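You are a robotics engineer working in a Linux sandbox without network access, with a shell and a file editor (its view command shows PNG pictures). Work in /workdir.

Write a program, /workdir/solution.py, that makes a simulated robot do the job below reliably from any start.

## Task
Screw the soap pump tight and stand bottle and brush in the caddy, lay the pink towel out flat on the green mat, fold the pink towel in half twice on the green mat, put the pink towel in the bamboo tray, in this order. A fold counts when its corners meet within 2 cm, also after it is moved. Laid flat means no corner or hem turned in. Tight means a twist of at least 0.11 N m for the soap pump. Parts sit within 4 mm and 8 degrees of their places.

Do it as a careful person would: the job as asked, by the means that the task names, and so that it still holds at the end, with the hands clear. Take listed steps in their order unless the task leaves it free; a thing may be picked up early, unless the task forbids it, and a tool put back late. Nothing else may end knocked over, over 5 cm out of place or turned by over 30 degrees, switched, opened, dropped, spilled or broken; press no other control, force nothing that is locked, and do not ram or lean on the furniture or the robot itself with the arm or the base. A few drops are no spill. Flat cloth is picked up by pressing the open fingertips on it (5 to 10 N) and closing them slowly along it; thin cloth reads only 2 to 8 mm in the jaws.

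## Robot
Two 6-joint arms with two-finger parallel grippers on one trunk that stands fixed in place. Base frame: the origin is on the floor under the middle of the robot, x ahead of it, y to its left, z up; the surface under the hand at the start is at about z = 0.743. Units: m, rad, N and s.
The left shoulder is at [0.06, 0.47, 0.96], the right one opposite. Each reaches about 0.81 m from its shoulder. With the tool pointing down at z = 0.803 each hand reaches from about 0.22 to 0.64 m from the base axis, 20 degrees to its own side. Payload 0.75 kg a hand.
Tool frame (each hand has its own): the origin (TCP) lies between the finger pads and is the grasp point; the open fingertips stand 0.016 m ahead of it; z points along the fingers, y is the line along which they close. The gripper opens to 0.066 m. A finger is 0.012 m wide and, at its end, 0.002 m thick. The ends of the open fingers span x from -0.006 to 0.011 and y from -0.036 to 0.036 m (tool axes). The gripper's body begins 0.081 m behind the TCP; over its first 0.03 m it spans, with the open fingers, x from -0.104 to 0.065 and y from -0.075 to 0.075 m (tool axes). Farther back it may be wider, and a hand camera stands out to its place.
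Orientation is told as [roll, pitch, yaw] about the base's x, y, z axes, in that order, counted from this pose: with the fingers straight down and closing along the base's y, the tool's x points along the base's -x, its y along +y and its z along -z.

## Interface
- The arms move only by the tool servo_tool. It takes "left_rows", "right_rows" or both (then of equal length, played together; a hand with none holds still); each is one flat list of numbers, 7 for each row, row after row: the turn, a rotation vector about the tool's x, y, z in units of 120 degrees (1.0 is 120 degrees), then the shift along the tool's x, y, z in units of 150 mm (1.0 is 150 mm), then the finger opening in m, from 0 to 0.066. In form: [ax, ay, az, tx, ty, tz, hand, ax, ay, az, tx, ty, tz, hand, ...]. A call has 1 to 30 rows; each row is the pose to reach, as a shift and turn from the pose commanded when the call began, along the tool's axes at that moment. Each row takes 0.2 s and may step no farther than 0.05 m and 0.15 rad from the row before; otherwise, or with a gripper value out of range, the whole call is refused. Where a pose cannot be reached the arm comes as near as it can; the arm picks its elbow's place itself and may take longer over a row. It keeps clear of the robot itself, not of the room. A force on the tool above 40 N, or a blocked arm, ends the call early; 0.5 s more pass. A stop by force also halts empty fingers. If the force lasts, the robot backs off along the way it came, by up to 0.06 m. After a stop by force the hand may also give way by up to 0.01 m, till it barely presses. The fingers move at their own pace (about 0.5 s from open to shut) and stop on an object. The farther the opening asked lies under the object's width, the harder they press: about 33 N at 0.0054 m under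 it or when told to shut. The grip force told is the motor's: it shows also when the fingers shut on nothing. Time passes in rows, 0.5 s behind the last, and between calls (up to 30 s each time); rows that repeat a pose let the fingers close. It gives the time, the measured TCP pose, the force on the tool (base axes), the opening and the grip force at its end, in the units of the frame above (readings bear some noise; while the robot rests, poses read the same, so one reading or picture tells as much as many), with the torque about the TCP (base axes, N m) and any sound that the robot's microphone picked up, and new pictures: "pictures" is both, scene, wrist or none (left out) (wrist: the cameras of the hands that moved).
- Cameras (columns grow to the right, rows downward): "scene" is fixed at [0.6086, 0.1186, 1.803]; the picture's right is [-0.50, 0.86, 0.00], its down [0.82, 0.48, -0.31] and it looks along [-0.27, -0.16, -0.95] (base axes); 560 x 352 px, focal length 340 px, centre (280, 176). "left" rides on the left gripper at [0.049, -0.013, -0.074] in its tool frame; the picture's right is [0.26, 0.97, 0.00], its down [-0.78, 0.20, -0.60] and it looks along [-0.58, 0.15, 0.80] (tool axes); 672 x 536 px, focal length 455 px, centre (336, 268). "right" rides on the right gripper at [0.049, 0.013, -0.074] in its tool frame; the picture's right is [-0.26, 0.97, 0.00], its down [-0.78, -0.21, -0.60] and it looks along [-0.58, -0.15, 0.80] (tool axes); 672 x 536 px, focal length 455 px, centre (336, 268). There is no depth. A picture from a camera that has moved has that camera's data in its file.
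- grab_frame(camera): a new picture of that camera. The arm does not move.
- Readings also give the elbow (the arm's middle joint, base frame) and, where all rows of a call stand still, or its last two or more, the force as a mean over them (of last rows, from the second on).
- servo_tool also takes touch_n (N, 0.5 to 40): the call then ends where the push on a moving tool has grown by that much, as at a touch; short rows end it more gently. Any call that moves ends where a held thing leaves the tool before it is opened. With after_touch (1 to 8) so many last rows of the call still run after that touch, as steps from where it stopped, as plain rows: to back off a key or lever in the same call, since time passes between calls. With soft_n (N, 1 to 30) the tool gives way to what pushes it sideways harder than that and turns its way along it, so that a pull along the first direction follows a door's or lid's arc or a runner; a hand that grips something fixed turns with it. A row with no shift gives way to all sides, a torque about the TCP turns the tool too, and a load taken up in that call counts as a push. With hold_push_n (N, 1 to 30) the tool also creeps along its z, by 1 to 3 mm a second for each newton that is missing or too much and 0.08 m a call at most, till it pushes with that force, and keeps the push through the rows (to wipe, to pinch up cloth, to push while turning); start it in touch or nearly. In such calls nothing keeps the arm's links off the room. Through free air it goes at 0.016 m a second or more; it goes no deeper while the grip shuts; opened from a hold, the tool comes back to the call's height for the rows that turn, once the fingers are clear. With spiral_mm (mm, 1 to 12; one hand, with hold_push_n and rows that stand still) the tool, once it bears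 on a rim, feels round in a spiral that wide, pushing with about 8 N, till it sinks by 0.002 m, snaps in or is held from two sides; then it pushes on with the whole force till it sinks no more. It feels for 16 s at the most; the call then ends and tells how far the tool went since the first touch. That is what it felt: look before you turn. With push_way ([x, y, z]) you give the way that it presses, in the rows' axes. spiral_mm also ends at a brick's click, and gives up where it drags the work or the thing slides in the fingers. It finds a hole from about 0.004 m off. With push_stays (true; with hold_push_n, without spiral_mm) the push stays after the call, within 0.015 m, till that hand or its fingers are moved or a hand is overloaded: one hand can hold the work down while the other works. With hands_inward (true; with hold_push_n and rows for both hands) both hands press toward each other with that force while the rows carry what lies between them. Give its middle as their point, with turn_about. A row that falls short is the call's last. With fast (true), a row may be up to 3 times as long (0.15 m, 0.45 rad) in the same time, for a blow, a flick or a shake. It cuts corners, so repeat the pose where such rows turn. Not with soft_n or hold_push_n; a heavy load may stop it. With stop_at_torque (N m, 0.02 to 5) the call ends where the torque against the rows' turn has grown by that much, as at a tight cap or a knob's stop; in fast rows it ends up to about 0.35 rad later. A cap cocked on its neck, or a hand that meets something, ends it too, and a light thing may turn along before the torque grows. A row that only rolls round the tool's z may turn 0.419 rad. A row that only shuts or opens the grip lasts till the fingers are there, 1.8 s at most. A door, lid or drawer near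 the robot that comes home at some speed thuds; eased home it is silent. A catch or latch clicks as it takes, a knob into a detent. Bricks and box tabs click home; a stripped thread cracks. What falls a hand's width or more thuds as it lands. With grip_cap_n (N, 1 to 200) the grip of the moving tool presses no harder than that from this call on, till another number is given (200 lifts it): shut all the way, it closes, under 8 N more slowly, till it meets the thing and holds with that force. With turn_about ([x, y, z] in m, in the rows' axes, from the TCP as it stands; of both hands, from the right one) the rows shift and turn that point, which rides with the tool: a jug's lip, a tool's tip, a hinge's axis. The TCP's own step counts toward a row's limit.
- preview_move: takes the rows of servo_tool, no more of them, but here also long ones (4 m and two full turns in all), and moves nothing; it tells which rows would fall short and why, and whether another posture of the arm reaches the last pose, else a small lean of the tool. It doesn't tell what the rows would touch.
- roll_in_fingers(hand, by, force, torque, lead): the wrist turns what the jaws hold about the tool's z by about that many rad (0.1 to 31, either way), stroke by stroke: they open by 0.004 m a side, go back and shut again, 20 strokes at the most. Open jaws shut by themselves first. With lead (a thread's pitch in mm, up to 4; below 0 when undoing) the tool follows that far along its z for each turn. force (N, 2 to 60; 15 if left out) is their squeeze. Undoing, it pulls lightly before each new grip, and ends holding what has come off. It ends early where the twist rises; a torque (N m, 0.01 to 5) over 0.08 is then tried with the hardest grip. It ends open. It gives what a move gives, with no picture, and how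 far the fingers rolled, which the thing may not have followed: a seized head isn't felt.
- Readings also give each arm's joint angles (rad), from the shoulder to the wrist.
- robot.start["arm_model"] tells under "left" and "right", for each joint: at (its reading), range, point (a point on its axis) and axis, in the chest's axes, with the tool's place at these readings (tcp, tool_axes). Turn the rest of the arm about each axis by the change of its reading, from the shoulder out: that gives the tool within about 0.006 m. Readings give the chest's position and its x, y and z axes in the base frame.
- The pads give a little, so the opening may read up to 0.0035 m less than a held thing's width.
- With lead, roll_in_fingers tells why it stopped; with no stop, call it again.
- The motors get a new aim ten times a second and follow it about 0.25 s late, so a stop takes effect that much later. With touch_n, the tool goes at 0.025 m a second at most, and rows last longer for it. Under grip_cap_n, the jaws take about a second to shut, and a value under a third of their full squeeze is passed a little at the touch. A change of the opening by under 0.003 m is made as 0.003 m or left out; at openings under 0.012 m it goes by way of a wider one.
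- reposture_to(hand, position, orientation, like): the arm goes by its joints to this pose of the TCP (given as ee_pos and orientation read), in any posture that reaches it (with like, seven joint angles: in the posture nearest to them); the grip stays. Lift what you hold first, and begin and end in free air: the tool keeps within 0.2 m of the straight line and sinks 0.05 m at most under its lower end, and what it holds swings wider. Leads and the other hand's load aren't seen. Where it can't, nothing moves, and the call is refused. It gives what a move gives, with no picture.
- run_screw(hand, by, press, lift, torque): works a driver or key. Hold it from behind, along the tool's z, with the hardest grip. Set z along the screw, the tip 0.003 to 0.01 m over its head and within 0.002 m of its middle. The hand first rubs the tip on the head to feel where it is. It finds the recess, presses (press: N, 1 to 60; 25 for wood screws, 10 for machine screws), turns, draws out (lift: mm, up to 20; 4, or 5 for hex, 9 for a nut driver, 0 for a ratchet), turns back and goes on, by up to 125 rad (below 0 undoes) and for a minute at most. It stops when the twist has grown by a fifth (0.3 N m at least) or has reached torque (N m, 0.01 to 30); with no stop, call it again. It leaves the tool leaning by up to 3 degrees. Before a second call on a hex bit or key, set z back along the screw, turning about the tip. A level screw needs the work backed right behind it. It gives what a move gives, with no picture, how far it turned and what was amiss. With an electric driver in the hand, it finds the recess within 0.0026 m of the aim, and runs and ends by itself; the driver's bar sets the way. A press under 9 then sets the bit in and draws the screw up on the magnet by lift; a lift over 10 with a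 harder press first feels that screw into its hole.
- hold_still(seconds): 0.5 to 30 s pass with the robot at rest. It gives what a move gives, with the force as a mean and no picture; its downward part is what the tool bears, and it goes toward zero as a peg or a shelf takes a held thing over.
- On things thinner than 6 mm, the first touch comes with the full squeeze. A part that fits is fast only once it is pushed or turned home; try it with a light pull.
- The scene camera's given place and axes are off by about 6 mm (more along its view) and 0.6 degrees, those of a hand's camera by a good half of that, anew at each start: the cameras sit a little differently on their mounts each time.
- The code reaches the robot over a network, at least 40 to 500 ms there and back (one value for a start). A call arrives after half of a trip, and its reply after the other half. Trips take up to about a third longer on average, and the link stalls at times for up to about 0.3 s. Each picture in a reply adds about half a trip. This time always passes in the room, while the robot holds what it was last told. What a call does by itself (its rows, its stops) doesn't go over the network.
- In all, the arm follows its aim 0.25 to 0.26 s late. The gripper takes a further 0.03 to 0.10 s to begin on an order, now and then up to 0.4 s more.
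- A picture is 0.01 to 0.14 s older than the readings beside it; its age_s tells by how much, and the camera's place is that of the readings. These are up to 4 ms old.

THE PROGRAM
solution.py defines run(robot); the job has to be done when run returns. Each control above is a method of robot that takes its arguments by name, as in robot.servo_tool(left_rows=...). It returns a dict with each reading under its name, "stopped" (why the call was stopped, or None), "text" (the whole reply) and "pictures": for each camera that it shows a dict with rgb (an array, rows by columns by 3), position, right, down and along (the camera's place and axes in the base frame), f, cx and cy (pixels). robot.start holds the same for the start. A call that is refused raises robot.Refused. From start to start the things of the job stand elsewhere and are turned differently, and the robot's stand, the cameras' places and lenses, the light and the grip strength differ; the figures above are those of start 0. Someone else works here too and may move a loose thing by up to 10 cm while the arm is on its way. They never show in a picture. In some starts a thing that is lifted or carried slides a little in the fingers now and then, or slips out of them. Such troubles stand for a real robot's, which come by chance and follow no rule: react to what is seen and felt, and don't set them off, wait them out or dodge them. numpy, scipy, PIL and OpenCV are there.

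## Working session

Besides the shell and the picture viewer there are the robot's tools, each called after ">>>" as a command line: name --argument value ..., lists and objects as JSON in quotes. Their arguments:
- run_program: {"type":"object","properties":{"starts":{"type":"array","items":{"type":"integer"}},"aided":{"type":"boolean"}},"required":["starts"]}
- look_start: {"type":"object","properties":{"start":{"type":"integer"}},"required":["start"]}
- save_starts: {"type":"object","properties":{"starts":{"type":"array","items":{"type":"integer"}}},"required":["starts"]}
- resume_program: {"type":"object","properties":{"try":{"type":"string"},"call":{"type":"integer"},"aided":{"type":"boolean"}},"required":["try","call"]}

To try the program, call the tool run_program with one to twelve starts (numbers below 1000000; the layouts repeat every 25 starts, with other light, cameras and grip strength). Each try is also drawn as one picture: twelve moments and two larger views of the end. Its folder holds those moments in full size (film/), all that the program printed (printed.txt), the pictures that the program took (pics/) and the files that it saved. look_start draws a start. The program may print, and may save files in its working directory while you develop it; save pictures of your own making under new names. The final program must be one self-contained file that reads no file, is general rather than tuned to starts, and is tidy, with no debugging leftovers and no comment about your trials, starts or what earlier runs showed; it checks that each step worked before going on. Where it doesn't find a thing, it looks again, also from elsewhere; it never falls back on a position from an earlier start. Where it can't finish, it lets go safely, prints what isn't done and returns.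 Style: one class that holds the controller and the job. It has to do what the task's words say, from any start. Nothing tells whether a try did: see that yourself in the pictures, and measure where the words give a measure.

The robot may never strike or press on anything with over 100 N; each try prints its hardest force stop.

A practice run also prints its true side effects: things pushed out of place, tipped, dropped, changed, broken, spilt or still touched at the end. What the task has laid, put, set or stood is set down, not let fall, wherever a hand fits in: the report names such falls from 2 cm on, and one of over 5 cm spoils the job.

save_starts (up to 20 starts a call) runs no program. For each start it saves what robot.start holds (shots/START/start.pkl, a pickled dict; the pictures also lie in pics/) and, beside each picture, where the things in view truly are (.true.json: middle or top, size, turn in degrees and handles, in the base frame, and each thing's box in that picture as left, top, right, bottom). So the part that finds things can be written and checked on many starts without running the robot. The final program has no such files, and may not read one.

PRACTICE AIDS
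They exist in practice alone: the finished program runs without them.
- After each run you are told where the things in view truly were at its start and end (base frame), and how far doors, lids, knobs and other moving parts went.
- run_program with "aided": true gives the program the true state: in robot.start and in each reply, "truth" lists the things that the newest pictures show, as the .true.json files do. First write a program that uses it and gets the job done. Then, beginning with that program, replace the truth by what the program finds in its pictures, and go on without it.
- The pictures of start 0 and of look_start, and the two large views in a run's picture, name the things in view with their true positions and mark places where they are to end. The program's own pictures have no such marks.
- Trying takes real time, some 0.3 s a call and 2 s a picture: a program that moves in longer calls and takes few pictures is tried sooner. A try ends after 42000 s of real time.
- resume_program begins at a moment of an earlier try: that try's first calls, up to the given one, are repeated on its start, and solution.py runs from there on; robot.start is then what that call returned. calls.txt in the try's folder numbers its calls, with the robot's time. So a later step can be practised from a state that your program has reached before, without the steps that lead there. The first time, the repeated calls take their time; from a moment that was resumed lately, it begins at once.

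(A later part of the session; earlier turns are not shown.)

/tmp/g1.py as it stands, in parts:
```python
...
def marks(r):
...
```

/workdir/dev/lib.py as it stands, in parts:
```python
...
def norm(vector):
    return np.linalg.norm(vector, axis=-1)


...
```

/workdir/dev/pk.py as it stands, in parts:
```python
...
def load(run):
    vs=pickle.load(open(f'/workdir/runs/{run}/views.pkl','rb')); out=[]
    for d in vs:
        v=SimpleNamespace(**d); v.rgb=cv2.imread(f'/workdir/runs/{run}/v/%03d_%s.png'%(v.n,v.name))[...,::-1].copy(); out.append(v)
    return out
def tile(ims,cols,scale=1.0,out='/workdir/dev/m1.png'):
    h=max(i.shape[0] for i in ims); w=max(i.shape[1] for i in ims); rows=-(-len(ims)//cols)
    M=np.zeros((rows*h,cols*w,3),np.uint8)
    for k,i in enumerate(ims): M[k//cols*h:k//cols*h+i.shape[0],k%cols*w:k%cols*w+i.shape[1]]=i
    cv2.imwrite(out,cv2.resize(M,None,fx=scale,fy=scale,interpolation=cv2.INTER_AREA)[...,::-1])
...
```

```bash
cd /workdir/dev; python3 /tmp/r2.py 025 027 029 2>&1 | cut -c1-230; grep -n "end = \|0.214\|0.216" /tmp/src_025/p_towel.py /tmp/src_027/p_towel.py; cat /tmp/r2.py; cat /tmp/g1.py
```

```text
025 100 200 bef [-34,-6] [-32,-3] [-29,-1] [-24,-2] | shut w51 z10 [-32,-6,3] [-29,-3,18] [-23,-1,23] [-22,5,26]
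025 101 200 bef [-31,2] [-30,0] [-28,-4] [-24,-4] | shut w13 z10 [-36,7,10] [-31,5,21] [-28,-4,26] [-24,-4,37]
025 101  17 bef [-56,-21] [-57,-16] [-52,-21] [-46,-28] | shut w12 z15 [-21,10,14] [-29,5,18] [-29,-2,46] [-18,-5,52]
025 101  15 bef [-16,6] [-27,2] [-24,-4] [-22,-10] | shut w12 z1 [-17,-2,6] [-22,2,14] [-24,4,30] [-19,-2,36]
025 101  21 bef [-8,11] [-17,7] [-19,6] [-20,2] | shut w10 z1 [-8,1,5] [-17,3,17] [-18,5,33] [-17,1,38]
025 102  26 bef [-60,-13] [-60,-21] [-62,-20] [-55,-17] | shut w9 z16 [-28,11,24] [-26,6,18] [-33,3,48] [-26,7,51]
025 102  26 bef [-15,20] [-19,12] [-32,1] [-34,3] | shut w12 z5 [-18,3,8] [-28,-3,10] [-34,0,22] [-35,12,30]
025 102  34 bef [-2,-1] [-15,-12] [-21,-8] [-28,1] | shut w20 z2 [1,1,8] [-11,-6,20] [-16,-2,27] [-25,9,28]
025 102  41 bef [-12,2] [-27,-3] [-36,-3] [-46,4] | shut w9 z2 [-11,0,4] [-25,3,18] [-34,6,24] [-44,12,28]
025 103  28 bef [-24,9] [-28,6] [-20,10] [-7,8] | shut w8 z4 [-17,-1,3] [-21,1,30] [-12,1,33] [3,-2,51]
025 103  21 bef [-37,3] [-47,5] [-36,7] [-19,6] | shut w11 z4 [-34,4,11] [-43,-4,21] [-30,2,36] [-19,3,47]
025 104  26 bef [-11,9] [-13,9] [-17,-3] [-6,-7] | shut w8 z-1 [-8,1,8] [-8,5,14] [-13,0,20] [4,4,45]
025 104  21 bef [-29,14] [-28,13] [-34,8] [-9,14] | shut w11 z-1 [-24,5,6] [-22,12,10] [-30,14,21] [-5,5,49]
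025 104  15 bef [-47,-7] [-46,-2] [-53,-2] [-33,-1] | shut w13 z12 [-24,7,32] [-24,11,38] [-24,9,47] [-9,14,43]
025 104  18 bef [-11,6] [-14,8] [-20,5] [-5,9] | shut w10 z-1 [-11,5,2] [-13,10,5] [-20,12,20] [-5,10,32]
025 105 203 bef [-33,-1] [-31,4] [-30,-1] [-21,1] | shut w11 z10 [-32,4,3] [-22,5,22] [-24,-10,24] [-17,-10,37]
025 119  11 bef [-15,7] [-17,5] [-15,-4] [-13,3] | shut w7 z3 [-13,-3,4] [-12,4,16] [-10,0,20] [-11,3,31]
025 119  17 bef [-19,-10] [-24,0] [-24,-8] [-27,-3] | shut w11 z2 [-16,4,4] [-21,8,16] [-23,-4,30] [-28,4,34]
025 119  24 bef [-43,-11] [-46,1] [-53,-14] [-58,-4] | shut w16 z16 [-15,6,15] [-22,22,30] [-24,5,33] [-17,27,54]
025 119  32 bef [-3,-7] [-9,10] [-15,-8] [-21,9] | shut w9 z1 [4,-3,4] [-2,0,4] [-11,0,19] [-15,9,15]
025 120  18 bef [-25,5] [-19,7] [-29,2] [-21,5] | shut w37 z-0 [-18,6,5] [-13,5,12] [-23,2,14] [-15,6,30]
025 120  17 bef [-20,14] [-16,14] [-32,6] [-24,15] | shut w8 z-0 [-17,4,3] [-15,6,13] [-30,-1,26] [-15,6,39]
025 120  22 bef [-48,-4] [-47,-2] [-62,-10] [-52,-4] | shut w10 z16 [-26,11,19] [-25,10,26] [-31,7,39] [-22,18,44]
025 120  27 bef [-3,17] [-7,17] [-24,10] [-19,18] | shut w8 z-0 [1,-3,4] [-4,0,10] [-23,10,18] [-15,10,12]
025 121 208 bef [-26,8] [-27,13] [-29,-3] [-18,3] | shut w9 z5 [-27,13,4] [-17,8,25] [-22,-8,25] [-10,6,42]
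025 121  19 bef [-56,-16] [-50,-23] [-57,-24] [-50,-12] | shut w12 z18 [-30,10,12] [-20,5,21] [-33,-4,54] [-23,12,53]
025 121  17 bef [-16,14] [-15,3] [-26,0] [-19,17] | shut w29 z-0 [-13,4,4] [-11,-1,9] [-22,-1,12] [-16,13,25]
025 122  18 bef [-57,-20] [-58,-18] [-57,-25] [-46,-28] | shut w11 z19 [-20,4,16] [-28,-1,17] [-30,-4,49] [-18,-1,55]
025 122  16 bef [-9,9] [-22,4] [-22,-3] [-21,-3] | shut w9 z2 [-10,-5,10] [-21,2,17] [-23,-1,24] [-19,4,39]
025 122  18 bef [-6,-2] [-18,1] [-22,-2] [-21,1] | shut w10 z2 [-7,-6,2] [-18,-2,12] [-22,-1,18] [-22,3,29]
025 122  19 bef [-12,-5] [-23,-4] [-29,-8] [-30,-6] | shut w14 z2 [-8,-1,2] [-23,1,15] [-25,-1,22] [-28,1,31]
025 123  19 bef [-28,10] [-27,2] [-31,-3] [-25,4] | shut w9 z3 [-20,7,10] [-22,3,7] [-25,0,14] [-17,6,32]
025 123  18 bef [-16,11] [-20,1] [-27,-5] [-22,9] | shut w9 z3 [-16,6,6] [-19,4,9] [-26,0,16] [-19,7,33]
025 123  26 bef [-16,6] [-24,4] [-32,-2] [-29,9] | shut w10 z3 [-14,7,6] [-20,7,10] [-30,1,17] [-28,6,36]
025 123  30 bef [-46,4] [-54,-5] [-64,-15] [-64,-4] | shut w14 z20 [-22,15,25] [-20,11,19] [-20,9,17] [-34,9,54]
025 124  13 bef [-27,2] [-19,-2] [-22,-5] [-18,-4] | shut w10 z7 [-22,7,13] [-12,0,23] [-15,-5,24] [-15,-7,30]
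025 124  15 bef [-29,0] [-21,5] [-28,-6] [-26,-7] | shut w10 z1 [-27,-2,10] [-18,6,35] [-24,-1,33] [-25,-3,42]
025 124  23 bef [-67,-12] [-63,-10] [-68,-21] [-70,-23] | shut w14 z15 [-44,5,26] [-31,10,41] [-30,5,36] [-34,6,44]
025 124  34 bef [-14,15] [-11,26] [-20,12] [-27,9] | shut w10 z1 [-9,-2,4] [-7,0,7] [-16,-2,11] [-33,5,25]
025 124 219 bef [-32,-5] [-28,-15] [-31,5] [-30,9] | shut w10 z9 [-30,11,4] [-23,-7,15] [-26,0,14] [-24,8,25]
027 213   4 bef [-31,8] [-27,-1] [-28,2] [-20,-2] | shut w8 z4 [-20,5,9] [-18,-4,21] [-17,3,38] [-11,0,42]
027 215  24 bef [-14,1] [-19,0] [-22,-14] [-13,-5] | shut w8 z3 [-10,-4,9] [-10,1,21] [-11,-5,22] [-1,2,39]
027 216 297 bef [-25,1] [-21,-5] [-19,-15] [-19,8] | shut w7 z2 [-19,0,3] [-9,2,9] [-7,-1,13] [-6,0,40]
027 216  17 bef [-26,-7] [-33,-7] [-38,-9] [-29,-4] | shut w8 z6 [-15,2,6] [-19,1,8] [-26,-4,12] [-18,-4,28]
027 217  18 bef [-27,7] [-24,9] [-25,5] [-21,8] | shut w37 z3 [-21,5,13] [-14,9,16] [-16,7,23] [-13,10,32]
027 218  18 bef [-20,-1] [-16,-10] [-22,-9] [-11,-17] | shut w9 z1 [-12,-3,7] [-4,-3,13] [-13,-7,21] [0,-3,40]
027 220  20 bef [-37,6] [-37,8] [-36,8] [-25,11] | shut w9 z0 [-26,9,11] [-28,6,21] [-25,1,26] [-16,6,36]
027 221 187 bef [-13,-4] [-20,6] [-23,-4] [-14,8] | shut w7 z1 [-8,0,2] [-13,1,12] [-13,-2,20] [-7,4,33]
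027 222  12 bef [-24,-5] [-19,1] [-21,-4] [-19,1] | shut w10 z2 [-18,-4,5] [-8,-2,9] [-14,-1,27] [-13,3,26]
027 223  12 bef [-24,6] [-24,7] [-28,-8] [-19,4] | shut w6 z4 [-20,2,3] [-12,5,19] [-9,0,26] [-9,4,30]
029 401 438 bef [-25,-1] [-18,10] [-22,-2] [-18,9] | shut w13 z2 [-25,-2,4] [-13,0,9] [-13,-9,25] [-7,-3,33]
029 402  22 bef [-25,-3] [-30,7] [-33,-3] [-21,4] | shut w7 z5 [-19,1,8] [-12,5,30] [-16,-3,31] [-3,0,42]
029 402  15 bef [-26,-2] [-23,0] [-29,-8] [-25,6] | shut w8 z2 [-22,0,3] [-16,0,7] [-23,-4,18] [-18,5,30]
029 405 363 bef [-21,-3] [-20,-3] [-22,-16] [-17,-3] | shut w10 z2 [-16,-3,3] [-10,-5,19] [-1,-8,44] [1,0,42]
029 407  22 bef [-25,-10] [-28,3] [-24,-7] [-16,-2] | shut w7 z3 [-12,-6,4] [-19,0,8] [-11,-5,29] [-3,-6,47]
029 408 204 bef [-21,-4] [-20,8] [-20,-6] [-10,6] | shut w7 z1 [-13,0,7] [-13,2,15] [-9,-2,28] [3,2,31]
029 411  10 bef [-27,-4] [-23,-1] [-26,-2] [-21,4] | shut w12 z3 [-20,-2,12] [-16,1,21] [-19,1,34] [-10,5,36]
/tmp/src_025/p_towel.py:379:            end = middle + (SIDE[hand] * (0.214 - INSET) - 0.006) * along + (0.053 if self.laid_by > 0 else 0.043) * across
/tmp/src_025/p_towel.py:408:        end = at_height(corner - np.array([0.046, inset + 0.003]) @ ways, MAT_Z + low)
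/tmp/src_027/p_towel.py:384:            end = middle + (SIDE[hand] * (0.216 - INSET) - 0.004) * along + (0.053 if self.laid_by > 0 else 0.043) * across
/tmp/src_027/p_towel.py:410:        end = at_height(corner - np.array([0.046, 0.058]) @ ways, MAT_Z + 0.028)
/tmp/src_027/p_towel.py:455:        end = middle + swing @ (grip.middles[-1] - sheet.middle)
import sys; sys.path.insert(0,'/tmp')
from g1 import *
for run in sys.argv[1:]:
  for r in sorted(glob.glob('/workdir/runs/%s_*'%run)):
    M=marks(r); order=None
    for i,m in enumerate(M):
        if m[0]=='order': order=ast.literal_eval(m[2])
        if m[0]=='before' and order:
            S={}
            for x in M[i:]:
                if x[0] in('before','shut','lifted','hanging','over','moved') and x[0] not in S: S[x[0]]=x
                if x[0] in('moved','RETRY'): break
            if 'moved' not in S or 'shut' not in S: continue
            T=S['shut'][3]['right']; R=np.array([[1,1,0],[-1,1,0],[0,0,2**.5]])/2**.5
            rel=lambda C:(C[order]-[T[0],T[1],743])@R.T
            C=S['moved'][2][order]; D=np.linalg.norm(C[:,None,:2]-C[:,:2],axis=2).max()
            print(r[-12:-9],r[-3:],'%3.0f'%D,'bef',*[f(c[:2]) for c in rel(S['before'][2])],'| shut w%.0f z%.0f'%(S['shut'][4]['right'],T[2]-743),*[f(c) for c in rel(S['shut'][2])])
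import re,glob,sys,ast,numpy as np
f=lambda a:str(np.int32(np.round(a)).tolist()).replace(' ','')
def marks(r):
    out=[]
    for l in open(r+'/log.txt'):
        m=re.match(r'\[ *([\d.]+)\] (\S+) ?(.*)',l)
        if not m: continue
        if m[2].startswith('@'):
            C,T,W=ast.literal_eval(m[3]); out.append((m[2][1:],float(m[1]),np.array(C),{h:np.array(t) for h,t in T.items()},W))
        else: out.append((m[2],float(m[1]),m[3]))
    return out
if __name__=='__main__':
  for r in sorted(glob.glob('/workdir/runs/%s_*'%sys.argv[1])):
    M=marks(r); order=None
    for i,m in enumerate(M):
        if m[0]=='order': order=ast.literal_eval(m[2])
        if m[0]=='shift' and m[2].startswith('2'):
            chk=[x for x in M[:i] if x[0]=='check'][-1]; seq=[]
            for x in M[i:]:
                if x[0] in('shut','lifted','over','pinned','opened','check'): seq.append(x)
                if x[0]=='check': break
            if len(seq)<6: continue
            sh=ast.literal_eval(m[2][m[2].index('{'):]); print(r[-3:],m[2][2:m[2].index('{')])
            for h,t,b in (('left',2,3),('right',1,0)):
                C0=chk[2][order]; s=''
                for x in seq:
                    C=x[2][order]
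                    s+=' %s T%s B%s'%(x[0][:3],f(np.r_[(C[t]-C0[t])[:2],C[t,2]-743]),f(np.r_[(C[b]-C0[b])[:2],C[b,2]-743])) if x[0] in('shut','over','opened','check') else ''
                print('   ',h[0],'want',f(sh[h]),'z0',f(C0[[t,b],2]-743),'w',seq[1][4][h],s)
```

```bash
cd /workdir/dev; sed -n '/def take_stack/,/def put_towel_away/p' /tmp/src_027/p_towel.py; sed -n '/def fold_across/,/putting the towel/p' /tmp/src_025/p_towel.py
```

```text
    def take_stack(self, sheet, corner):
        """Sets the fingers on the mat on both sides of the four corners, slides them up to the hems, and gathers them."""
        inward = unit(sheet.axes[:, 0] + sheet.axes[:, 1])
        slant, force = self.how
        middles = at_height(corner, MAT_Z) + np.outer([0.02, 0.029], inward)
        axes = self.pinch_axes("right", middles[1], heading(inward) + np.pi / 2, margin=0.008, slant=slant)
        grip = SimpleNamespace(middles=middles + 0.005 * abs(axes[2, 0]) * UP, axes=axes, span=OPEN,
                               lift=0.025 * (UP + 0.3 * inward), firm=0.4)
        self.say("corner", mm(corner), mm(grip.middles[-1]), axes[:, 2]); self.mark("before")
        self.come_over({"right": grip})
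        if not self.pinch({"right": grip}, force):
            raise RuntimeError("the folded towel could not be picked up")
        return grip

    def stow(self, corner):
        """Lifts the folded towel by its four corners and lays it in the tray, the open end away from the robot."""
        sheet = self.survey(4)
        if sheet.area > 0.31 * TOWEL.prod():
            raise RuntimeError("the towel's layers do not lie on each other")
        floor, frame = self.find_tray()
        grip = self.take_stack(sheet, corner)
        here, swing = at_height(grip.middles[-1], MAT_Z), frame @ about_z(np.pi / 2) @ sheet.axes.T
        pull, drop = unit(here - sheet.middle), 0.135 + norm(here - sheet.middle)
        pitched = turn(0.45 * np.cross(pull, UP)) @ grip.axes
        self.carry_cloth({"right": [here - 0.04 * pull + 0.14 * UP, here - 0.06 * pull + (drop + 0.04) * UP]},
                         {"right": [pitched] * 2}, 0.025)
        self.mark("hanging")
        middle = floor + frame @ [-0.01, 0.003, 0]
        end = middle + swing @ (grip.middles[-1] - sheet.middle)
        path = [at_height(end, floor[2] + height) - back * swing @ pull
                for back, height in ((drop, drop + 0.04), (drop - 0.005, drop - 0.005), (0.1, 0.105), (0.03, 0.035))]
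        self.carry_cloth({"right": path + [end + 0.006 * UP]}, {"right": [swing @ pitched] * 3 + [swing @ grip.axes] * 2}, 0.025)
        self.mark("over")
        self.slide_fingers({"right": [end + 0.004 * UP] * 5}, 0.058)
        self.rise("right")
        self.check_stowed(middle + swing @ (corner - sheet.middle), floor, frame)

    def check_stowed(self, corner, floor, frame):
        """Makes sure that the corners still meet and that all of the towel lies within the tray's rim."""
        view, ways = self.inspect({"right": corner})["right"], np.array([frame[:, 0], -frame[:, 1]])
        top, outer = stack_corner(view, corner - 0.005 * ways.sum(0), ways)
        self.say("gap tray", view.n, [mm(v).tolist() for v in (top, outer, corner, ways @ (outer - top), norm(outer - top))]); self.mark("moved")
        self.side_looks(top)  #dev
        if norm(outer - top) > 0.018:
            raise RuntimeError("the corners of the folded towel have shifted")
        sheet = self.survey(4)
        if self.notice(self.look("scene"), TRAY, track=True):
            floor, frame = self.things[TRAY.name]
        reach = np.percentile(np.abs((sheet.points - floor) @ frame)[:, :2], 99.5, axis=0)
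        self.say("reach", mm(reach))
        if sheet.area > 0.31 * TOWEL.prod() or np.any(reach > TRAY_HALF + 0.008):
            raise RuntimeError("the towel does not lie folded within the tray")

    def put_towel_away(self):
    def fold_across(self, corners):
        """Carries the left end of the doubled towel over onto its right end."""
        along = unit(corners["left"] - corners["right"])
        across = np.cross(along, UP)
        inset, roll, height, stroke, low = self.option("fold2", (0.055, 0.17, 0.0115, 0.027, 0.028))
        grips = {"left": self.edge_grip("left", corners["left"] + inset * across - 0.002 * along, along, 0.058, roll, height)}
        self.park("right")
        self.come_over(grips)
        if not self.pinch(grips):
            raise Failure("the towel could not be picked up")
        axes = self.unleaned("left")
        apex = np.array([self.fingertip("left")[0], 0.235, MAT_Z + 0.22])
        self.carry_cloth({"left": [at_height(self.fingertip("left"), MAT_Z + 0.14), apex, apex - 0.06 * along - 0.02 * UP]},
                         {"left": [axes] * 3}, 0.025)
        base = sheet_of(cloth_map([self.look("scene")], MAT_Z + LAYER)[0] & (GRID[..., 1] < 0.06))
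        ways, axes = -base.axes.T[[1, 0]], about_z(heading(base.axes[:, 1]) - heading(along)) @ axes
        corner = base.corners[-1, -1] + 0.003 * ways.sum(0)
        self.say("base", mm(corner), mm(base.size)); self.mark("apex")
        end = at_height(corner - np.array([0.046, inset + 0.003]) @ ways, MAT_Z + low)
        self.carry_cloth({"left": [end - 0.03 * ways[0] + 0.025 * UP, end, end]}, {"left": [axes] * 3}, 0.02)
        self.follow({"left": [self.arm["left"].goal]})
        self.mark("rough")
        self.release_cloth({"left": ways[0]}, self.width("left") + 0.03, stroke)
        self.park("left")
        return self.measure_fold({"right": corner}, {"right": ways}, 4)["right"][0]

    def move_stack(self, sheet, middle, way):
        """Takes the folded towel by its four corners, and lays it round a point with its open end facing one way."""
        ways, corner = -sheet.axes.T[[1, 0]], sheet.corners[-1, -1]
        corner = self.measure_fold({"right": corner}, {"right": ways}, 4)["right"][0]
        kind, depth, firm, lean = self.how
        if kind == "squeeze":
            point = at_height(corner - depth * unit(ways.sum(0)), MAT_Z)
            axes = self.pinch_axes("right", point, heading(ways[0] - ways[1]), margin=0.008)
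            grip = SimpleNamespace(middles=np.array([point, point]), axes=axes, span=OPEN, lift=0.025 * (UP - 0.3 * unit(ways.sum(0))), firm=firm)
        else:
            grip = self.edge_grip("right", corner - np.array([0.003, depth]) @ ways, ways[0], OPEN, lean, 0.016, firm=firm)
        self.say("corner", mm(corner), mm(grip.middles[-1])); self.mark("before")
        self.come_over({"right": grip})
        if not self.pinch({"right": grip}):
            raise Failure("the towel could not be picked up")
        self.look("right")
        here, swing = at_height(grip.middles[-1], MAT_Z), about_z(heading(way) - heading(ways[0]))
        pull, drop = unit(here - sheet.middle), 0.135 + norm(here - sheet.middle)
        pitch = turn(0.45 * (kind == "squeeze") * np.cross(pull, UP)) @ grip.axes
        backs = (0.04, 0.06) if kind == "squeeze" else (0.12, 0.18)
        self.carry_cloth({"right": [here - back * pull + rise * UP for back, rise in zip(backs, (0.14, drop + 0.04))]},
                         {"right": [pitch] * 2}, 0.025)
        self.mark("hanging"); self.look("right")
        end, pull = middle + swing @ (grip.middles[-1] - sheet.middle), swing @ pull
        self.carry_cloth({"right": [at_height(end, middle[2]) - back * pull + up * UP for back, up in
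                                    ((drop, drop + 0.04), (drop - 0.005, drop - 0.005), (0.1, 0.105), (0.03, 0.035))] + [end + 0.006 * UP]},
                         {"right": [swing @ pitch] * 3 + [swing @ grip.axes] * 2}, 0.025)
        self.mark("over")
        if kind == "squeeze":
            self.slide_fingers({"right": [end + 0.004 * UP] * 5}, 0.058)
        else:
            self.release_cloth({"right": way}, self.width("right") + 0.03, 0.025)
        self.mark("opened"); self.look("right")
        self.rise("right")

    def stow(self, sheet):
        if not (self.notice(self.look("scene"), TRAY)
                or self.notice(self.watch("right", self.on_mat(0, -0.39), 0.45, 0.1, 0.0), TRAY)):
            raise Failure("the tray was not found")
        floor, frame = self.things[TRAY.name]
        way = frame[:, 0] * np.sign(frame[0, 0])
        self.move_stack(sheet, floor + 0.006 * UP - 0.006 * way, way)
```

```bash
cd /workdir/dev; cat exp/all1.py; sed -n '/def pinch_axes/,/def trace/p' /tmp/src_027/p_towel.py; for r in ../runs/027_* ../runs/029_*; do grep -HE "\] (corner|HOW|how|TRAY|drift|gap tray)" $r/log.txt | awk '/corner/{p=1} p{print} /TRAY/{p=0}' | sed 's/.*runs.0\(..\)_start\(...\).log.txt/\1 \2/' | cut -c1-190; done
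```

```text
def run(robot):
    j=Dev(robot); j.cap=7000
    j.how=[(0.,200),(-.28,200),(0.,10),(-.28,10)][j.variant%4]; j.say('STACK',j.how)
    try: j.work()
    except TimeUp: j.say('TIMEUP')
    def pinch_axes(self, hand, tip, closing, freedom=0.0, roll=0.0, margin=0.016, slant=0.0):
        """A tool that closes about along a heading; roll lowers the finger that lies toward that heading."""
        out = self.outward(hand, tip)
        options = sorted(((lean, off, flip) for lean in np.radians(np.arange(-20, 53, 4)) for flip in (0, np.pi)
                          for off in np.linspace(-freedom, freedom, 7 if freedom else 1)),
                         key=lambda option: abs(option[0] - slant) + 0.7 * abs(option[1]) + 0.1 * option[2])
        for margin, roll in ((margin, roll), (margin / 2, roll), (0.003, roll), (0.003, roll / 2), (0.0, 0.0)):
            for lean, off, flip in options:
                yaw = out + wrap(closing + off - np.pi / 2 - out, np.pi)
                axes = turn(roll * level(closing + off + np.pi / 2)) @ tool_axes(yaw + flip, lean, yaw)
                if abs(wrap(yaw + flip - out)) < 2.2 and all(
                        self.has_room(tip + 0.012 * UP + shift * level(closing) - axes @ FINGERTIP, axes, 0.0, None, margin, hand)
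                        for shift in (-0.012, 0.012)):
                    return axes
        raise RuntimeError(f"the {hand} hand cannot reach {np.round(tip, 3)}")

    def trace(self, tips, axes=None, step=0.03, **options):
27 213:[782.6] corner [244.6 -70.8 761. ] [265.1 -50.3 744.4] [-0.1949 -0.1949 -0.9613]
27 213:[800.5] drift [[5.4, -0.0, 2.1]]
27 213:[827.0] gap tray 193 [[465.2, -458.4, 764.0], [467.1, -464.4, 764.0], [472.1, -473.9, 764.0], [2.0, 6.0], 6.3]
27 213:[836.3] TRAY 4.5 [[0, 0, 0], [-1, -1, 5], [2, 0, 14], [1, 3, 21]]
27 215:[511.7] corner [229.1 -83.3 761. ] [249.6 -62.8 744.4] [-0.1949 -0.1949 -0.9613]
27 215:[527.5] drift [[-5.1, 5.4, 2.0]]
27 215:[549.4] gap tray 116 [[456.8, -441.7, 764.0], [471.3, -463.6, 764.0], [473.3, -467.6, 764.0], [14.9, 21.6], 26.3]
27 215:[554.9] TRAY 23.7 [[0, 0, 0], [14, 9, 11], [21, 11, 14], [6, 16, 30]]
27 216:[546.7] corner [251.4 -66.  761. ] [272.1 -45.7 743. ] [ 0.  0. -1.]
27 216:[565.5] drift [[-4.9, 0.7, 2.3]]
27 216:[587.6] gap tray 120 [[437.4, -438.9, 764.0], [437.4, -438.9, 764.0], [478.2, -462.3, 764.0], [0.0, 0.0], 0.0]
27 216:[597.3] TRAY 296.7 [[0, 0, 0], [-19, 63, 9], [-89, 283, -18], [-101, 201, -18]]
27 216:[884.1] corner [252. -79. 761.] [272.5 -58.5 743. ] [ 0.  0. -1.]
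27 216:[898.9] drift [[-4.4, 10.8, 5.7]]
27 216:[927.0] gap tray 197 [[480.4, -440.7, 764.0], [485.0, -447.4, 764.0], [474.8, -464.2, 764.0], [4.6, 6.7], 8.2]
27 216:[936.8] TRAY 17.1 [[0, 0, 0], [9, 3, 2], [17, -2, 4], [11, 2, 17]]
27 217:[524.6] corner [236.6 -67.8 761. ] [257.1 -47.3 744.4] [-0.1949 -0.1949 -0.9613]
27 217:[536.2] drift [[0.0, -4.5, 1.8]]
27 217:[558.3] gap tray 136 [[445.7, -459.7, 764.0], [452.4, -473.3, 764.0], [467.3, -487.1, 764.0], [7.8, 12.9], 15.1]
27 217:[567.6] TRAY 18.4 [[0, 0, 0], [-7, 3, 7], [-5, 8, 19], [-9, 16, 29]]
27 218:[538.2] corner [254.3 -79.2 761. ] [274.3 -58.2 743. ] [ 0.  0. -1.]
27 218:[553.6] drift [[-3.8, 2.2, 0.7]]
27 218:[573.9] gap tray 124 [[514.9, -381.0, 764.0], [515.1, -402.2, 764.0], [516.9, -413.1, 764.0], [1.0, 21.1], 21.2]
27 218:[578.8] TRAY 18.4 [[0, 0, 0], [1, 13, 2], [10, 10, 5], [7, 17, 15]]
27 220:[904.7] corner [251.3 -67.1 761. ] [272.4 -47.3 743. ] [ 0.  0. -1.]
27 220:[918.4] drift [[6.6, 0.2, 0.1]]
27 220:[944.2] gap tray 228 [[467.6, -460.6, 764.0], [487.1, -461.0, 764.0], [476.4, -466.5, 764.0], [19.5, 0.4], 19.5]
27 220:[949.5] TRAY 20.0 [[0, 0, 0], [-3, -14, 6], [-2, -12, 12], [-16, -12, 19]]
27 221:[547.4] corner [243.7 -64.2 761. ] [264.2 -43.7 744.4] [-0.1949 -0.1949 -0.9613]
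27 221:[561.8] drift [[-5.3, -1.3, -0.1]]
27 221:[590.4] gap tray 119 [[456.7, -455.8, 764.0], [470.6, -456.0, 764.0], [477.7, -467.2, 764.0], [13.9, 0.1], 13.9]
27 221:[600.8] TRAY 187.1 [[0, 0, 0], [172, -51, -2], [180, -51, 7], [169, -49, 17]]
27 222:[787.3] corner [260.8 -61.  761. ] [282.  -41.2 743. ] [ 0.  0. -1.]
27 222:[803.7] drift [[-3.8, -1.6, 1.6]]
27 222:[831.2] gap tray 184 [[453.4, -403.4, 764.0], [462.4, -405.4, 764.0], [464.0, -406.4, 764.0], [9.0, 1.9], 9.2]
27 222:[841.2] TRAY 12.0 [[0, 0, 0], [-6, 7, 8], [-5, 2, 18], [-6, -5, 19]]
27 223:[567.5] corner [230.6 -73.9 761. ] [251.1 -53.4 744.4] [-0.1949 -0.1949 -0.9613]
27 223:[584.5] drift [[-4.4, 6.1, 3.0]]
27 223:[608.3] gap tray 119 [[460.1, -439.9, 764.0], [471.5, -445.3, 764.0], [481.6, -465.7, 764.0], [11.5, 5.3], 12.6]
27 223:[618.7] TRAY 12.2 [[0, 0, 0], [-5, -8, 15], [2, 2, 26], [-6, 1, 31]]
29 401:[675.9] corner [235.5 -58.7 761. ] [256.  -38.2 743.3] [-0.0493 -0.0493 -0.9976]
29 401:[692.1] drift [[1.8, -2.7, 1.3]]
29 401:[714.5] gap tray 148 [[436.5, -435.5, 764.0], [443.9, -435.5, 764.0], [466.8, -468.6, 764.0], [7.4, 0.0], 7.4]
29 401:[786.1] TRAY 437.4 [[0, 0, 0], [-225, 97, 3], [-213, 382, 8], [-200, 358, 28]]
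29 402:[570.3] corner [217.5 -66.7 761. ] [237.3 -45.5 744.7] [-0.2332 -0.2502 -0.9397]
29 402:[588.8] drift [[3.1, 2.6, 3.0]]
29 402:[619.0] gap tray 115 [[457.8, -439.0, 764.0], [465.6, -456.8, 764.0], [478.4, -470.0, 764.0], [7.7, 17.8], 19.4]
29 402:[688.2] TRAY 20.2 [[0, 0, 0], [0, -11, 10], [6, -1, 20], [-3, 9, 27]]
29 402:[1071.0] corner [249.6 -67.5 761. ] [270.1 -47.  743. ] [ 0.  0. -1.]
29 402:[1086.8] drift [[-2.2, 2.2, 2.3]]
29 402:[1111.3] gap tray 202 [[467.3, -448.4, 763.8], [480.2, -450.4, 763.8], [479.8, -458.7, 763.8], [12.9, 2.1], 13.0]
29 402:[1182.1] TRAY 17.8 [[0, 0, 0], [-3, 1, 6], [12, 6, 10], [1, -8, 15]]
29 405:[840.9] corner [249.3 -73.5 761. ] [269.8 -53.  743. ] [ 0.  0. -1.]
29 405:[863.2] drift [[-1.7, 4.6, 2.0]]
29 405:[885.8] gap tray 195 [[467.9, -425.4, 764.0], [468.8, -427.5, 764.0], [467.4, -468.1, 764.0], [1.0, 2.0], 2.3]
29 405:[959.6] TRAY 363.8 [[0, 0, 0], [-102, 123, 6], [-92, 352, -3], [-93, 327, 4]]
29 407:[695.4] corner [241.8 -65.3 761. ] [262.3 -44.8 743. ] [ 0.  0. -1.]
29 407:[720.4] drift [[3.3, 2.8, 3.4]]
29 407:[746.6] gap tray 128 [[440.3, -390.1, 764.0], [454.3, -405.7, 764.0], [466.3, -420.4, 764.0], [14.0, 15.6], 20.9]
29 407:[828.6] TRAY 25.5 [[0, 0, 0], [13, -10, 3], [25, 5, 13], [14, 10, 28]]
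29 408:[598.4] corner [247.8 -59.7 761. ] [268.3 -39.2 743. ] [ 0.  0. -1.]
29 408:[614.8] drift [[0.7, -3.0, 0.8]]
29 408:[635.8] gap tray 150 [[467.3, -448.6, 764.0], [468.9, -455.2, 764.0], [471.9, -467.5, 764.0], [1.5, 6.6], 6.8]
29 408:[695.0] TRAY 205.3 [[0, 0, 0], [0, -8, 8], [3, 1, 15], [-202, 12, 43]]
29 411:[865.7] corner [245.6 -68.7 761. ] [266.3 -48.4 743. ] [ 0.  0. -1.]
29 411:[882.1] drift [[-0.3, 1.2, 2.7]]
29 411:[903.6] gap tray 199 [[448.2, -457.3, 764.0], [460.2, -463.2, 764.0], [464.1, -468.5, 764.0], [12.0, 5.8], 13.4]
29 411:[973.5] TRAY 14.8 [[0, 0, 0], [4, 4, 7], [13, 7, 10], [3, 3, 20]]
```

```bash
cd /workdir/dev; cat /tmp/k1.py; python3 /tmp/k1.py 025 | cut -c1-250; cat exp/tw10.py
```

```text
import sys; sys.path.insert(0,'/tmp')
from g1 import *
rows=[]
for r in sorted(glob.glob('/workdir/runs/%s_*'%sys.argv[1])):
    M=marks(r); order=None; n=0
    for i,m in enumerate(M):
        if m[0]=='order': order=ast.literal_eval(m[2]); n=0
        if m[0]=='stack':
            seq={}
            for x in M[i:]:
                if x[0] in('before','shut','lifted','hanging','over','opened','moved','press') and x[0] not in seq: seq[x[0]]=x
                if x[0] in('moved','RETRY'): break
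            if 'moved' not in seq: continue
            g=lambda k:seq[k][2][order]; tip=lambda k:seq[k][3]['right']
            tray=tip('over')[1]<-250; R=np.array([[0,1,0],[-1,0,0],[0,0,1.]]) if tray else np.eye(3)
            B=g('before'); E=(g('moved')-g('moved')[0])@R.T; d=E-(B-B[0]); mx=lambda C:np.linalg.norm(C[:,None,:2]-C[:,:2],axis=2).max()
            rows.append((m[2],n,r[-3:]+' n%d %s w%4.1f %3.0f->%3.0f d %s | before-tip %s shut %s lifted %s'%(n,'T' if tray else ' ',seq['lifted'][4]['right'],mx(B),mx(E),f(d[1:,:2]),f((B-tip('shut'))[:,:2]),f(g('shut')-tip('shut')),f((g('lifted')-tip('lifted'))[0])))); n+=1
last=None
for k,n,s in sorted(rows):
    if k!=last: print(k); last=k
    print('  ',s)
('edge', 0.028, 0.6, 0.4)
   101 n0   w11.5  16-> 17 d [[-1,-13],[-2,-16],[-5,-18]] | before-tip [[-25,-54],[-29,-51],[-22,-51],[-13,-52]] shut [[-22,-7,-1],[-24,-17,3],[-19,-22,31],[-9,-16,37]] lifted [-22,-7,0]
   102 n0   w 8.6   8-> 26 d [[-2,-3],[-2,-19],[-7,-26]] | before-tip [[-33,-51],[-28,-57],[-30,-58],[-27,-51]] shut [[-28,-12,8],[-23,-14,2],[-26,-21,32],[-24,-13,35]] lifted [-28,-12,8]
   121 n0   w12.2  14-> 19 d [[-2,-6],[-2,-10],[-7,-7]] | before-tip [[-28,-51],[-18,-52],[-24,-58],[-26,-44]] shut [[-28,-14,-6],[-18,-11,4],[-20,-27,36],[-24,-8,36]] lifted [-29,-11,-6]
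   122 n0   w11.1  15-> 18 d [[-4,-14],[-5,-14],[-13,-19]] | before-tip [[-26,-54],[-28,-53],[-22,-58],[-13,-52]] shut [[-17,-11,-3],[-19,-20,-2],[-18,-24,30],[-12,-13,36]] lifted [-18,-10,-4]
   104 n2   w13.0  21-> 15 d [[-1,-5],[2,-6],[-4,-8]] | before-tip [[-28,-38],[-31,-34],[-36,-39],[-22,-24]] shut [[-22,-12,20],[-24,-9,26],[-23,-11,35],[-16,3,31]] lifted [-22,-12,21]
   119 n2   w16.3  17-> 24 d [[-5,1],[-2,0],[-8,5]] | before-tip [[-22,-38],[-33,-31],[-27,-47],[-38,-44]] shut [[-15,-6,-1],[-31,0,14],[-20,-13,17],[-31,7,38]] lifted [-16,-6,0]
   120 n2   w10.1  17-> 22 d [[-3,-5],[-4,-6],[-9,-7]] | before-tip [[-31,-37],[-31,-35],[-37,-51],[-34,-40]] shut [[-26,-11,3],[-25,-11,10],[-27,-17,23],[-28,-3,28]] lifted [-26,-11,4]
   124 n2   w13.3  15-> 23 d [[-7,6],[-7,1],[-10,-3]] | before-tip [[-39,-56],[-38,-52],[-34,-63],[-34,-66]] shut [[-35,-28,11],[-29,-15,26],[-25,-18,21],[-29,-20,29]] lifted [-35,-27,10]
   123 n3 T w13.6  26-> 30 d [[5,-3],[8,-3],[5,-8]] | before-tip [[-36,-30],[-34,-42],[-34,-56],[-42,-48]] shut [[-26,-5,5],[-22,-6,-1],[-20,-8,-3],[-30,-18,34]] lifted [-26,-4,4]
('squeeze', 0.026, 0.5, 0)
   103 n0   w 7.4  21-> 28 d [[-7,-1],[-4,1],[-2,4]] | before-tip [[-23,-10],[-24,-15],[-21,-7],[-10,1]] shut [[-11,-13,-1],[-15,-14,26],[-9,-8,29],[4,1,47]] lifted [-10,-13,0]
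   104 n0   w 8.2  17-> 26 d [[2,2],[-5,5],[-1,22]] | before-tip [[-15,-1],[-16,-3],[-10,-14],[0,-9]] shut [[-7,-5,9],[-10,-2,15],[-9,-9,21],[0,6,46]] lifted [-6,-5,9]
   119 n0   w 7.0  11-> 11 d [[-11,6],[-13,5],[-16,0]] | before-tip [[-16,-6],[-15,-9],[-8,-14],[-11,-7]] shut [[-7,-11,1],[-11,-6,13],[-7,-7,17],[-10,-6,28]] lifted [-8,-10,1]
   120 n0   w 7.0  11-> 18 d [[-1,-3],[-3,-9],[-7,-5]] | before-tip [[-22,-14],[-19,-8],[-22,-19],[-19,-11]] shut [[-17,-8,5],[-13,-5,12],[-18,-14,14],[-15,-6,30]] lifted [-13,-10,6]
   124 n0   w 9.7  10-> 13 d [[-6,6],[-3,-1],[-3,-5]] | before-tip [[-20,-18],[-12,-15],[-12,-20],[-10,-16]] shut [[-21,-11,6],[-9,-9,16],[-7,-15,17],[-6,-16,23]] lifted [-21,-10,6]
   123 n1   w 8.7  19-> 18 d [[-8,3],[-9,2],[-9,-1]] | before-tip [[-19,-3],[-15,-13],[-15,-22],[-21,-9]] shut [[-15,-7,3],[-16,-10,6],[-18,-18,13],[-18,-8,30]] lifted [-16,-7,4]
   101 n2   w10.1  15-> 21 d [[2,-2],[0,-4],[-1,-6]] | before-tip [[-13,2],[-17,-7],[-17,-9],[-15,-13]] shut [[-6,-5,4],[-14,-10,16],[-16,-9,32],[-12,-11,37]] lifted [-6,-5,5]
   102 n2   w 7.0  26-> 34 d [[-5,2],[-4,-2],[-5,-6]] | before-tip [[0,-2],[-2,-19],[-9,-21],[-20,-19]] shut [[0,2,6],[-3,-12,18],[-10,-13,25],[-24,-11,26]] lifted [0,0,5]
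   122 n2   w10.0  16-> 18 d [[3,-1],[1,-3],[1,-5]] | before-tip [[-3,-6],[-14,-12],[-14,-17],[-16,-14]] shut [[-1,-9,0],[-12,-14,10],[-15,-16,16],[-18,-13,27]] lifted [0,-9,0]
('squeeze', 0.03, 0.5, 0)
   123 n0   w 8.3  13-> 19 d [[-2,-6],[-3,-8],[-8,-4]] | before-tip [[-27,-13],[-21,-17],[-20,-24],[-21,-15]] shut [[-19,-9,7],[-18,-13,4],[-18,-18,11],[-17,-8,29]] lifted [-18,-9,7]
   101 n1   w11.2  17-> 15 d [[1,1],[-5,2],[-9,1]] | before-tip [[-15,-7],[-20,-17],[-14,-20],[-8,-23]] shut [[-10,-13,5],[-17,-14,13],[-19,-14,29],[-12,-15,35]] lifted [-10,-14,6]
   102 n1   w11.5  26-> 26 d [[-5,-8],[-10,7],[-19,9]] | before-tip [[-25,4],[-22,-5],[-24,-22],[-26,-22]] shut [[-15,-11,3],[-18,-22,5],[-24,-24,17],[-34,-16,25]] lifted [-14,-12,3]
   121 n1   w 9.3  19-> 17 d [[3,2],[0,0],[1,-10]] | before-tip [[-21,-2],[-13,-8],[-18,-18],[-26,-2]] shut [[-12,-6,4],[-7,-8,9],[-15,-16,12],[-21,-2,25]] lifted [-12,-4,4]
   122 n1   w 9.2  18-> 16 d [[-5,7],[-10,7],[-13,9]] | before-tip [[-13,0],[-19,-13],[-14,-18],[-13,-17]] shut [[-4,-11,8],[-17,-14,15],[-16,-18,22],[-17,-11,37]] lifted [-4,-10,8]
   104 n3 T w10.0  15-> 18 d [[-1,-2],[-4,-4],[-4,-1]] | before-tip [[-12,-4],[-16,-4],[-18,-10],[-10,2]] shut [[-11,-4,3],[-16,-2,6],[-23,-6,21],[-10,4,33]] lifted [-11,-5,3]
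   119 n3 T w 8.3  24-> 32 d [[-2,-2],[-10,3],[-7,-6]] | before-tip [[2,-7],[-14,1],[-4,-16],[-22,-8]] shut [[4,1,3],[-2,-1,3],[-8,-8,18],[-16,-4,14]] lifted [4,1,2]
   120 n3 T w 7.6  22-> 27 d [[-3,6],[-10,5],[-13,1]] | before-tip [[-14,10],[-17,6],[-24,-10],[-26,0]] shut [[3,-2,4],[-3,-2,10],[-23,-10,18],[-18,-4,12]] lifted [4,-2,4]
   124 n3 T w 9.7  23-> 34 d [[6,-10],[0,-12],[-10,-17]] | before-tip [[-20,0],[-26,10],[-22,-6],[-25,-13]] shut [[-4,-8,3],[-4,-5,6],[-10,-13,10],[-27,-20,24]] lifted [-4,-7,2]
('squeeze', 0.034, 0.5, 0)
   100 n0   w10.8  11->200 d [[-159,-124],[-160,-126],[-164,-125]] | before-tip [[-20,-28],[-20,-24],[-20,-21],[-16,-18]] shut [[-18,-27,-7],[-18,-22,8],[-16,-17,13],[-20,-12,16]] lifted [-27,-36,-40]
   101 n0   w12.2   9->200 d [[-120,-158],[-117,-162],[-122,-166]] | before-tip [[-23,-20],[-21,-21],[-17,-22],[-14,-19]] shut [[-31,-20,0],[-26,-18,11],[-17,-22,16],[-14,-19,27]] lifted [-34,-21,-23]
   105 n0   w10.3  12->203 d [[-144,-144],[-145,-146],[-158,-146]] | before-tip [[-23,-24],[-25,-19],[-21,-22],[-16,-14]] shut [[-25,-20,-7],[-19,-12,12],[-10,-24,14],[-5,-19,27]] lifted [-25,-13,-24]
   121 n0   w 8.6  16->208 d [[-168,-116],[-168,-120],[-177,-117]] | before-tip [[-24,-13],[-28,-10],[-19,-23],[-15,-11]] shut [[-28,-10,-1],[-18,-6,20],[-10,-21,20],[-12,-3,37]] lifted [-32,-16,-26]
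   124 n0   w 9.4  25->219 d [[-87,-178],[-75,-206],[-76,-214]] | before-tip [[-19,-26],[-9,-30],[-26,-18],[-28,-14]] shut [[-29,-13,-5],[-12,-21,6],[-18,-18,5],[-23,-11,16]] lifted [-29,-19,-28]
   103 n1   w11.2  28-> 21 d [[3,-7],[3,-9],[-1,-14]] | before-tip [[-28,-24],[-36,-30],[-30,-20],[-18,-9]] shut [[-26,-21,7],[-28,-33,17],[-22,-20,32],[-16,-11,43]] lifted [-26,-21,8]
   104 n1   w11.0  26-> 21 d [[-4,4],[-8,7],[-8,0]] | before-tip [[-30,-10],[-29,-10],[-30,-18],[-16,4]] shut [[-20,-14,7],[-24,-8,11],[-31,-12,22],[-7,0,50]] lifted [-20,-13,7]
   119 n1   w11.2  11-> 17 d [[-1,4],[0,-6],[-5,-5]] | before-tip [[-6,-20],[-16,-17],[-11,-23],[-17,-21]] shut [[-14,-9,2],[-20,-9,14],[-13,-19,28],[-22,-17,32]] lifted [-13,-9,3]
   120 n1   w 8.3  18-> 17 d [[-2,-1],[-3,0],[1,-1]] | before-tip [[-24,-4],[-22,-1],[-27,-18],[-28,-6]] shut [[-15,-9,3],[-15,-6,13],[-21,-21,26],[-15,-6,39]] lifted [-15,-10,4]
   124 n1   w 9.7  13-> 15 d [[-1,-5],[0,-4],[-2,-7]] | before-tip [[-20,-21],[-18,-12],[-15,-24],[-13,-24]] shut [[-17,-21,9],[-17,-9,34],[-16,-18,32],[-15,-20,41]] lifted [-17,-20,9]
   123 n2   w10.0  18-> 26 d [[5,-5],[6,-9],[4,-11]] | before-tip [[-16,-7],[-20,-14],[-21,-24],[-27,-14]] shut [[-15,-5,3],[-19,-9,7],[-22,-21,14],[-24,-15,33]] lifted [-15,-5,3]
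   102 n3 T w 9.0  34-> 41 d [[5,-5],[4,-6],[-2,-8]] | before-tip [[-10,-7],[-17,-22],[-23,-28],[-35,-30]] shut [[-8,-8,2],[-20,-16,16],[-28,-20,22],[-39,-23,26]] lifted [-8,-8,2]
   122 n3 T w10.8  18-> 19 d [[-1,3],[-1,2],[-1,-1]] | before-tip [[-5,-12],[-13,-19],[-15,-26],[-17,-25]] shut [[-5,-6,0],[-17,-15,13],[-17,-19,20],[-20,-19,29]] lifted [-2,-10,-2]
def true_corners(j): return np.array(j.truths['pink towel']['own_corners'])
def report(j,name):
    C=true_corners(j)[j.order]; D=norm(C[:,None,:2]-C[:,:2]); j.say(name,mm(D.max()),np.int32(mm(C-C[0])).tolist()); return D.max()
def stack_option(j,k):
    j.how=[('squeeze',.026,.5,0),('squeeze',.034,.5,0),('edge',.028,.6,.4),('squeeze',.03,.5,0)][(j.variant+k+j.cycle)%4]; j.say('stack',j.how)
def side_look(j,sheet):
    j.say('side'); j.watch('right',sheet.corners[-1,-1]+.012*UP,.24,1.05,1.35)
def towel(j):
    global lies_flat
    real=lies_flat; t=[0]
    lies_flat=lambda s: real(s) or (j.reading['time_s']>t[0]+260 and s.area>.96*TOWEL.prod())
    for attempt in range(9):
        try:
            t[0]=j.reading['time_s']
            sheet=j.spread_towel(); j.say('FLAT',j.truths['pink towel']['lies_open'],j.laid_by); j.state('flat%d'%j.cycle)
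            C=true_corners(j); j.order=[int(np.argmax(C[:,:2]@w)) for w in ([-1,-1],[1,-1],[1,1],[-1,1])]; j.say('order',j.order); j.mark('flat')
            corners=j.fold_long(sheet); j.state('fold1_%d'%j.cycle)
            C=true_corners(j)[j.order]; j.say('FOLD1',np.int32(mm([C[2]-C[3],C[1]-C[0]])).tolist())
            j.fold_across(corners); sheet=j.survey(4); e=report(j,'FOLD2'); j.state('fold2_%d'%j.cycle)
            for k in range(3):
                if e>.045: raise Failure('spoilt')
                if k<2: side_look(j,sheet)
                stack_option(j,k); j.move_stack(sheet,np.array([.35,.04,MAT_Z]),level(-np.pi/2)); sheet=j.survey(4); e=report(j,'MOVED'); j.mark('moved')
            stack_option(j,3); j.stow(sheet); j.survey(4); report(j,'TRAY'); j.mark('moved')
            j.watch('right',j.things['tray'][0],.34,0.,0.); j.cycle+=1
            if time.time()-j.t0>j.cap-1200: return
        except Failure as e:
            j.say('RETRY',e); j.tw(); j.cycle+=1
            j.drop_towel()
def run(robot):
    j=Dev(robot); j.cap=5000; j.quick()
    try:
        scene=j.look('scene')
        for s in (BOTTLE,BRUSH,CADDY): j.notice(scene,s)
        towel(j)
    except Failure as e: j.say('FAIL',e)
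    except TimeUp: j.say('TIMEUP')
    j.done()
```

```bash
cd /workdir/dev; cat pk.py; cat > /tmp/h1.py <<'E'
import sys,glob; sys.path.insert(0,'/workdir/dev'); sys.path.insert(0,'/tmp')
from pk import *
from g1 import marks,f
import ast
ims=[]
for r in sorted(glob.glob('/workdir/runs/025_*')):
    M=marks(r); vs=pickle.load(open(r+'/views.pkl','rb')); order=None; n=0
    for i,m in enumerate(M):
        if m[0]=='order': order=ast.literal_eval(m[2]); n=0
        if m[0]=='stack':
            n+=1
            if 'squeeze' not in m[2] or n>1: continue
            seq={}
            for x in M[i:]:
                if x[0] in('lifted','hanging','moved') and x[0] not in seq: seq[x[0]]=x
                if x[0] in('moved','RETRY'): break
            if 'moved' not in seq: continue
            C=seq['moved'][2]; D=np.linalg.norm(C[:,None,:2]-C[:,:2],axis=2).max()
            for k in('lifted','hanging'):
                v=next(v for v in vs if v['name']=='right' and v['t']>=seq[k][1]-.05)
                im=cv2.imread(r+'/v/%03d_right.png'%v['n'])[...,::-1].copy(); cv2.putText(im,'%s %s %d'%(r[-3:],k,D),(5,40),0,1.3,(255,255,0),3); ims.append(im)
tile(ims,6,.42)
E
python3 /tmp/h1.py
```

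```text
import sys,pickle,cv2,numpy as np
sys.path.insert(0,'/workdir/dev')
from lib import *
def load(run):
    vs=pickle.load(open(f'/workdir/runs/{run}/views.pkl','rb')); out=[]
    for d in vs:
        v=SimpleNamespace(**d); v.rgb=cv2.imread(f'/workdir/runs/{run}/v/%03d_%s.png'%(v.n,v.name))[...,::-1].copy(); out.append(v)
    return out
def tile(ims,cols,scale=1.0,out='/workdir/dev/m1.png'):
    h=max(i.shape[0] for i in ims); w=max(i.shape[1] for i in ims); rows=-(-len(ims)//cols)
    M=np.zeros((rows*h,cols*w,3),np.uint8)
    for k,i in enumerate(ims): M[k//cols*h:k//cols*h+i.shape[0],k%cols*w:k%cols*w+i.shape[1]]=i
    cv2.imwrite(out,cv2.resize(M,None,fx=scale,fy=scale,interpolation=cv2.INTER_AREA)[...,::-1])
def mm(v): return np.round(np.asarray(v)*1000,1)
```

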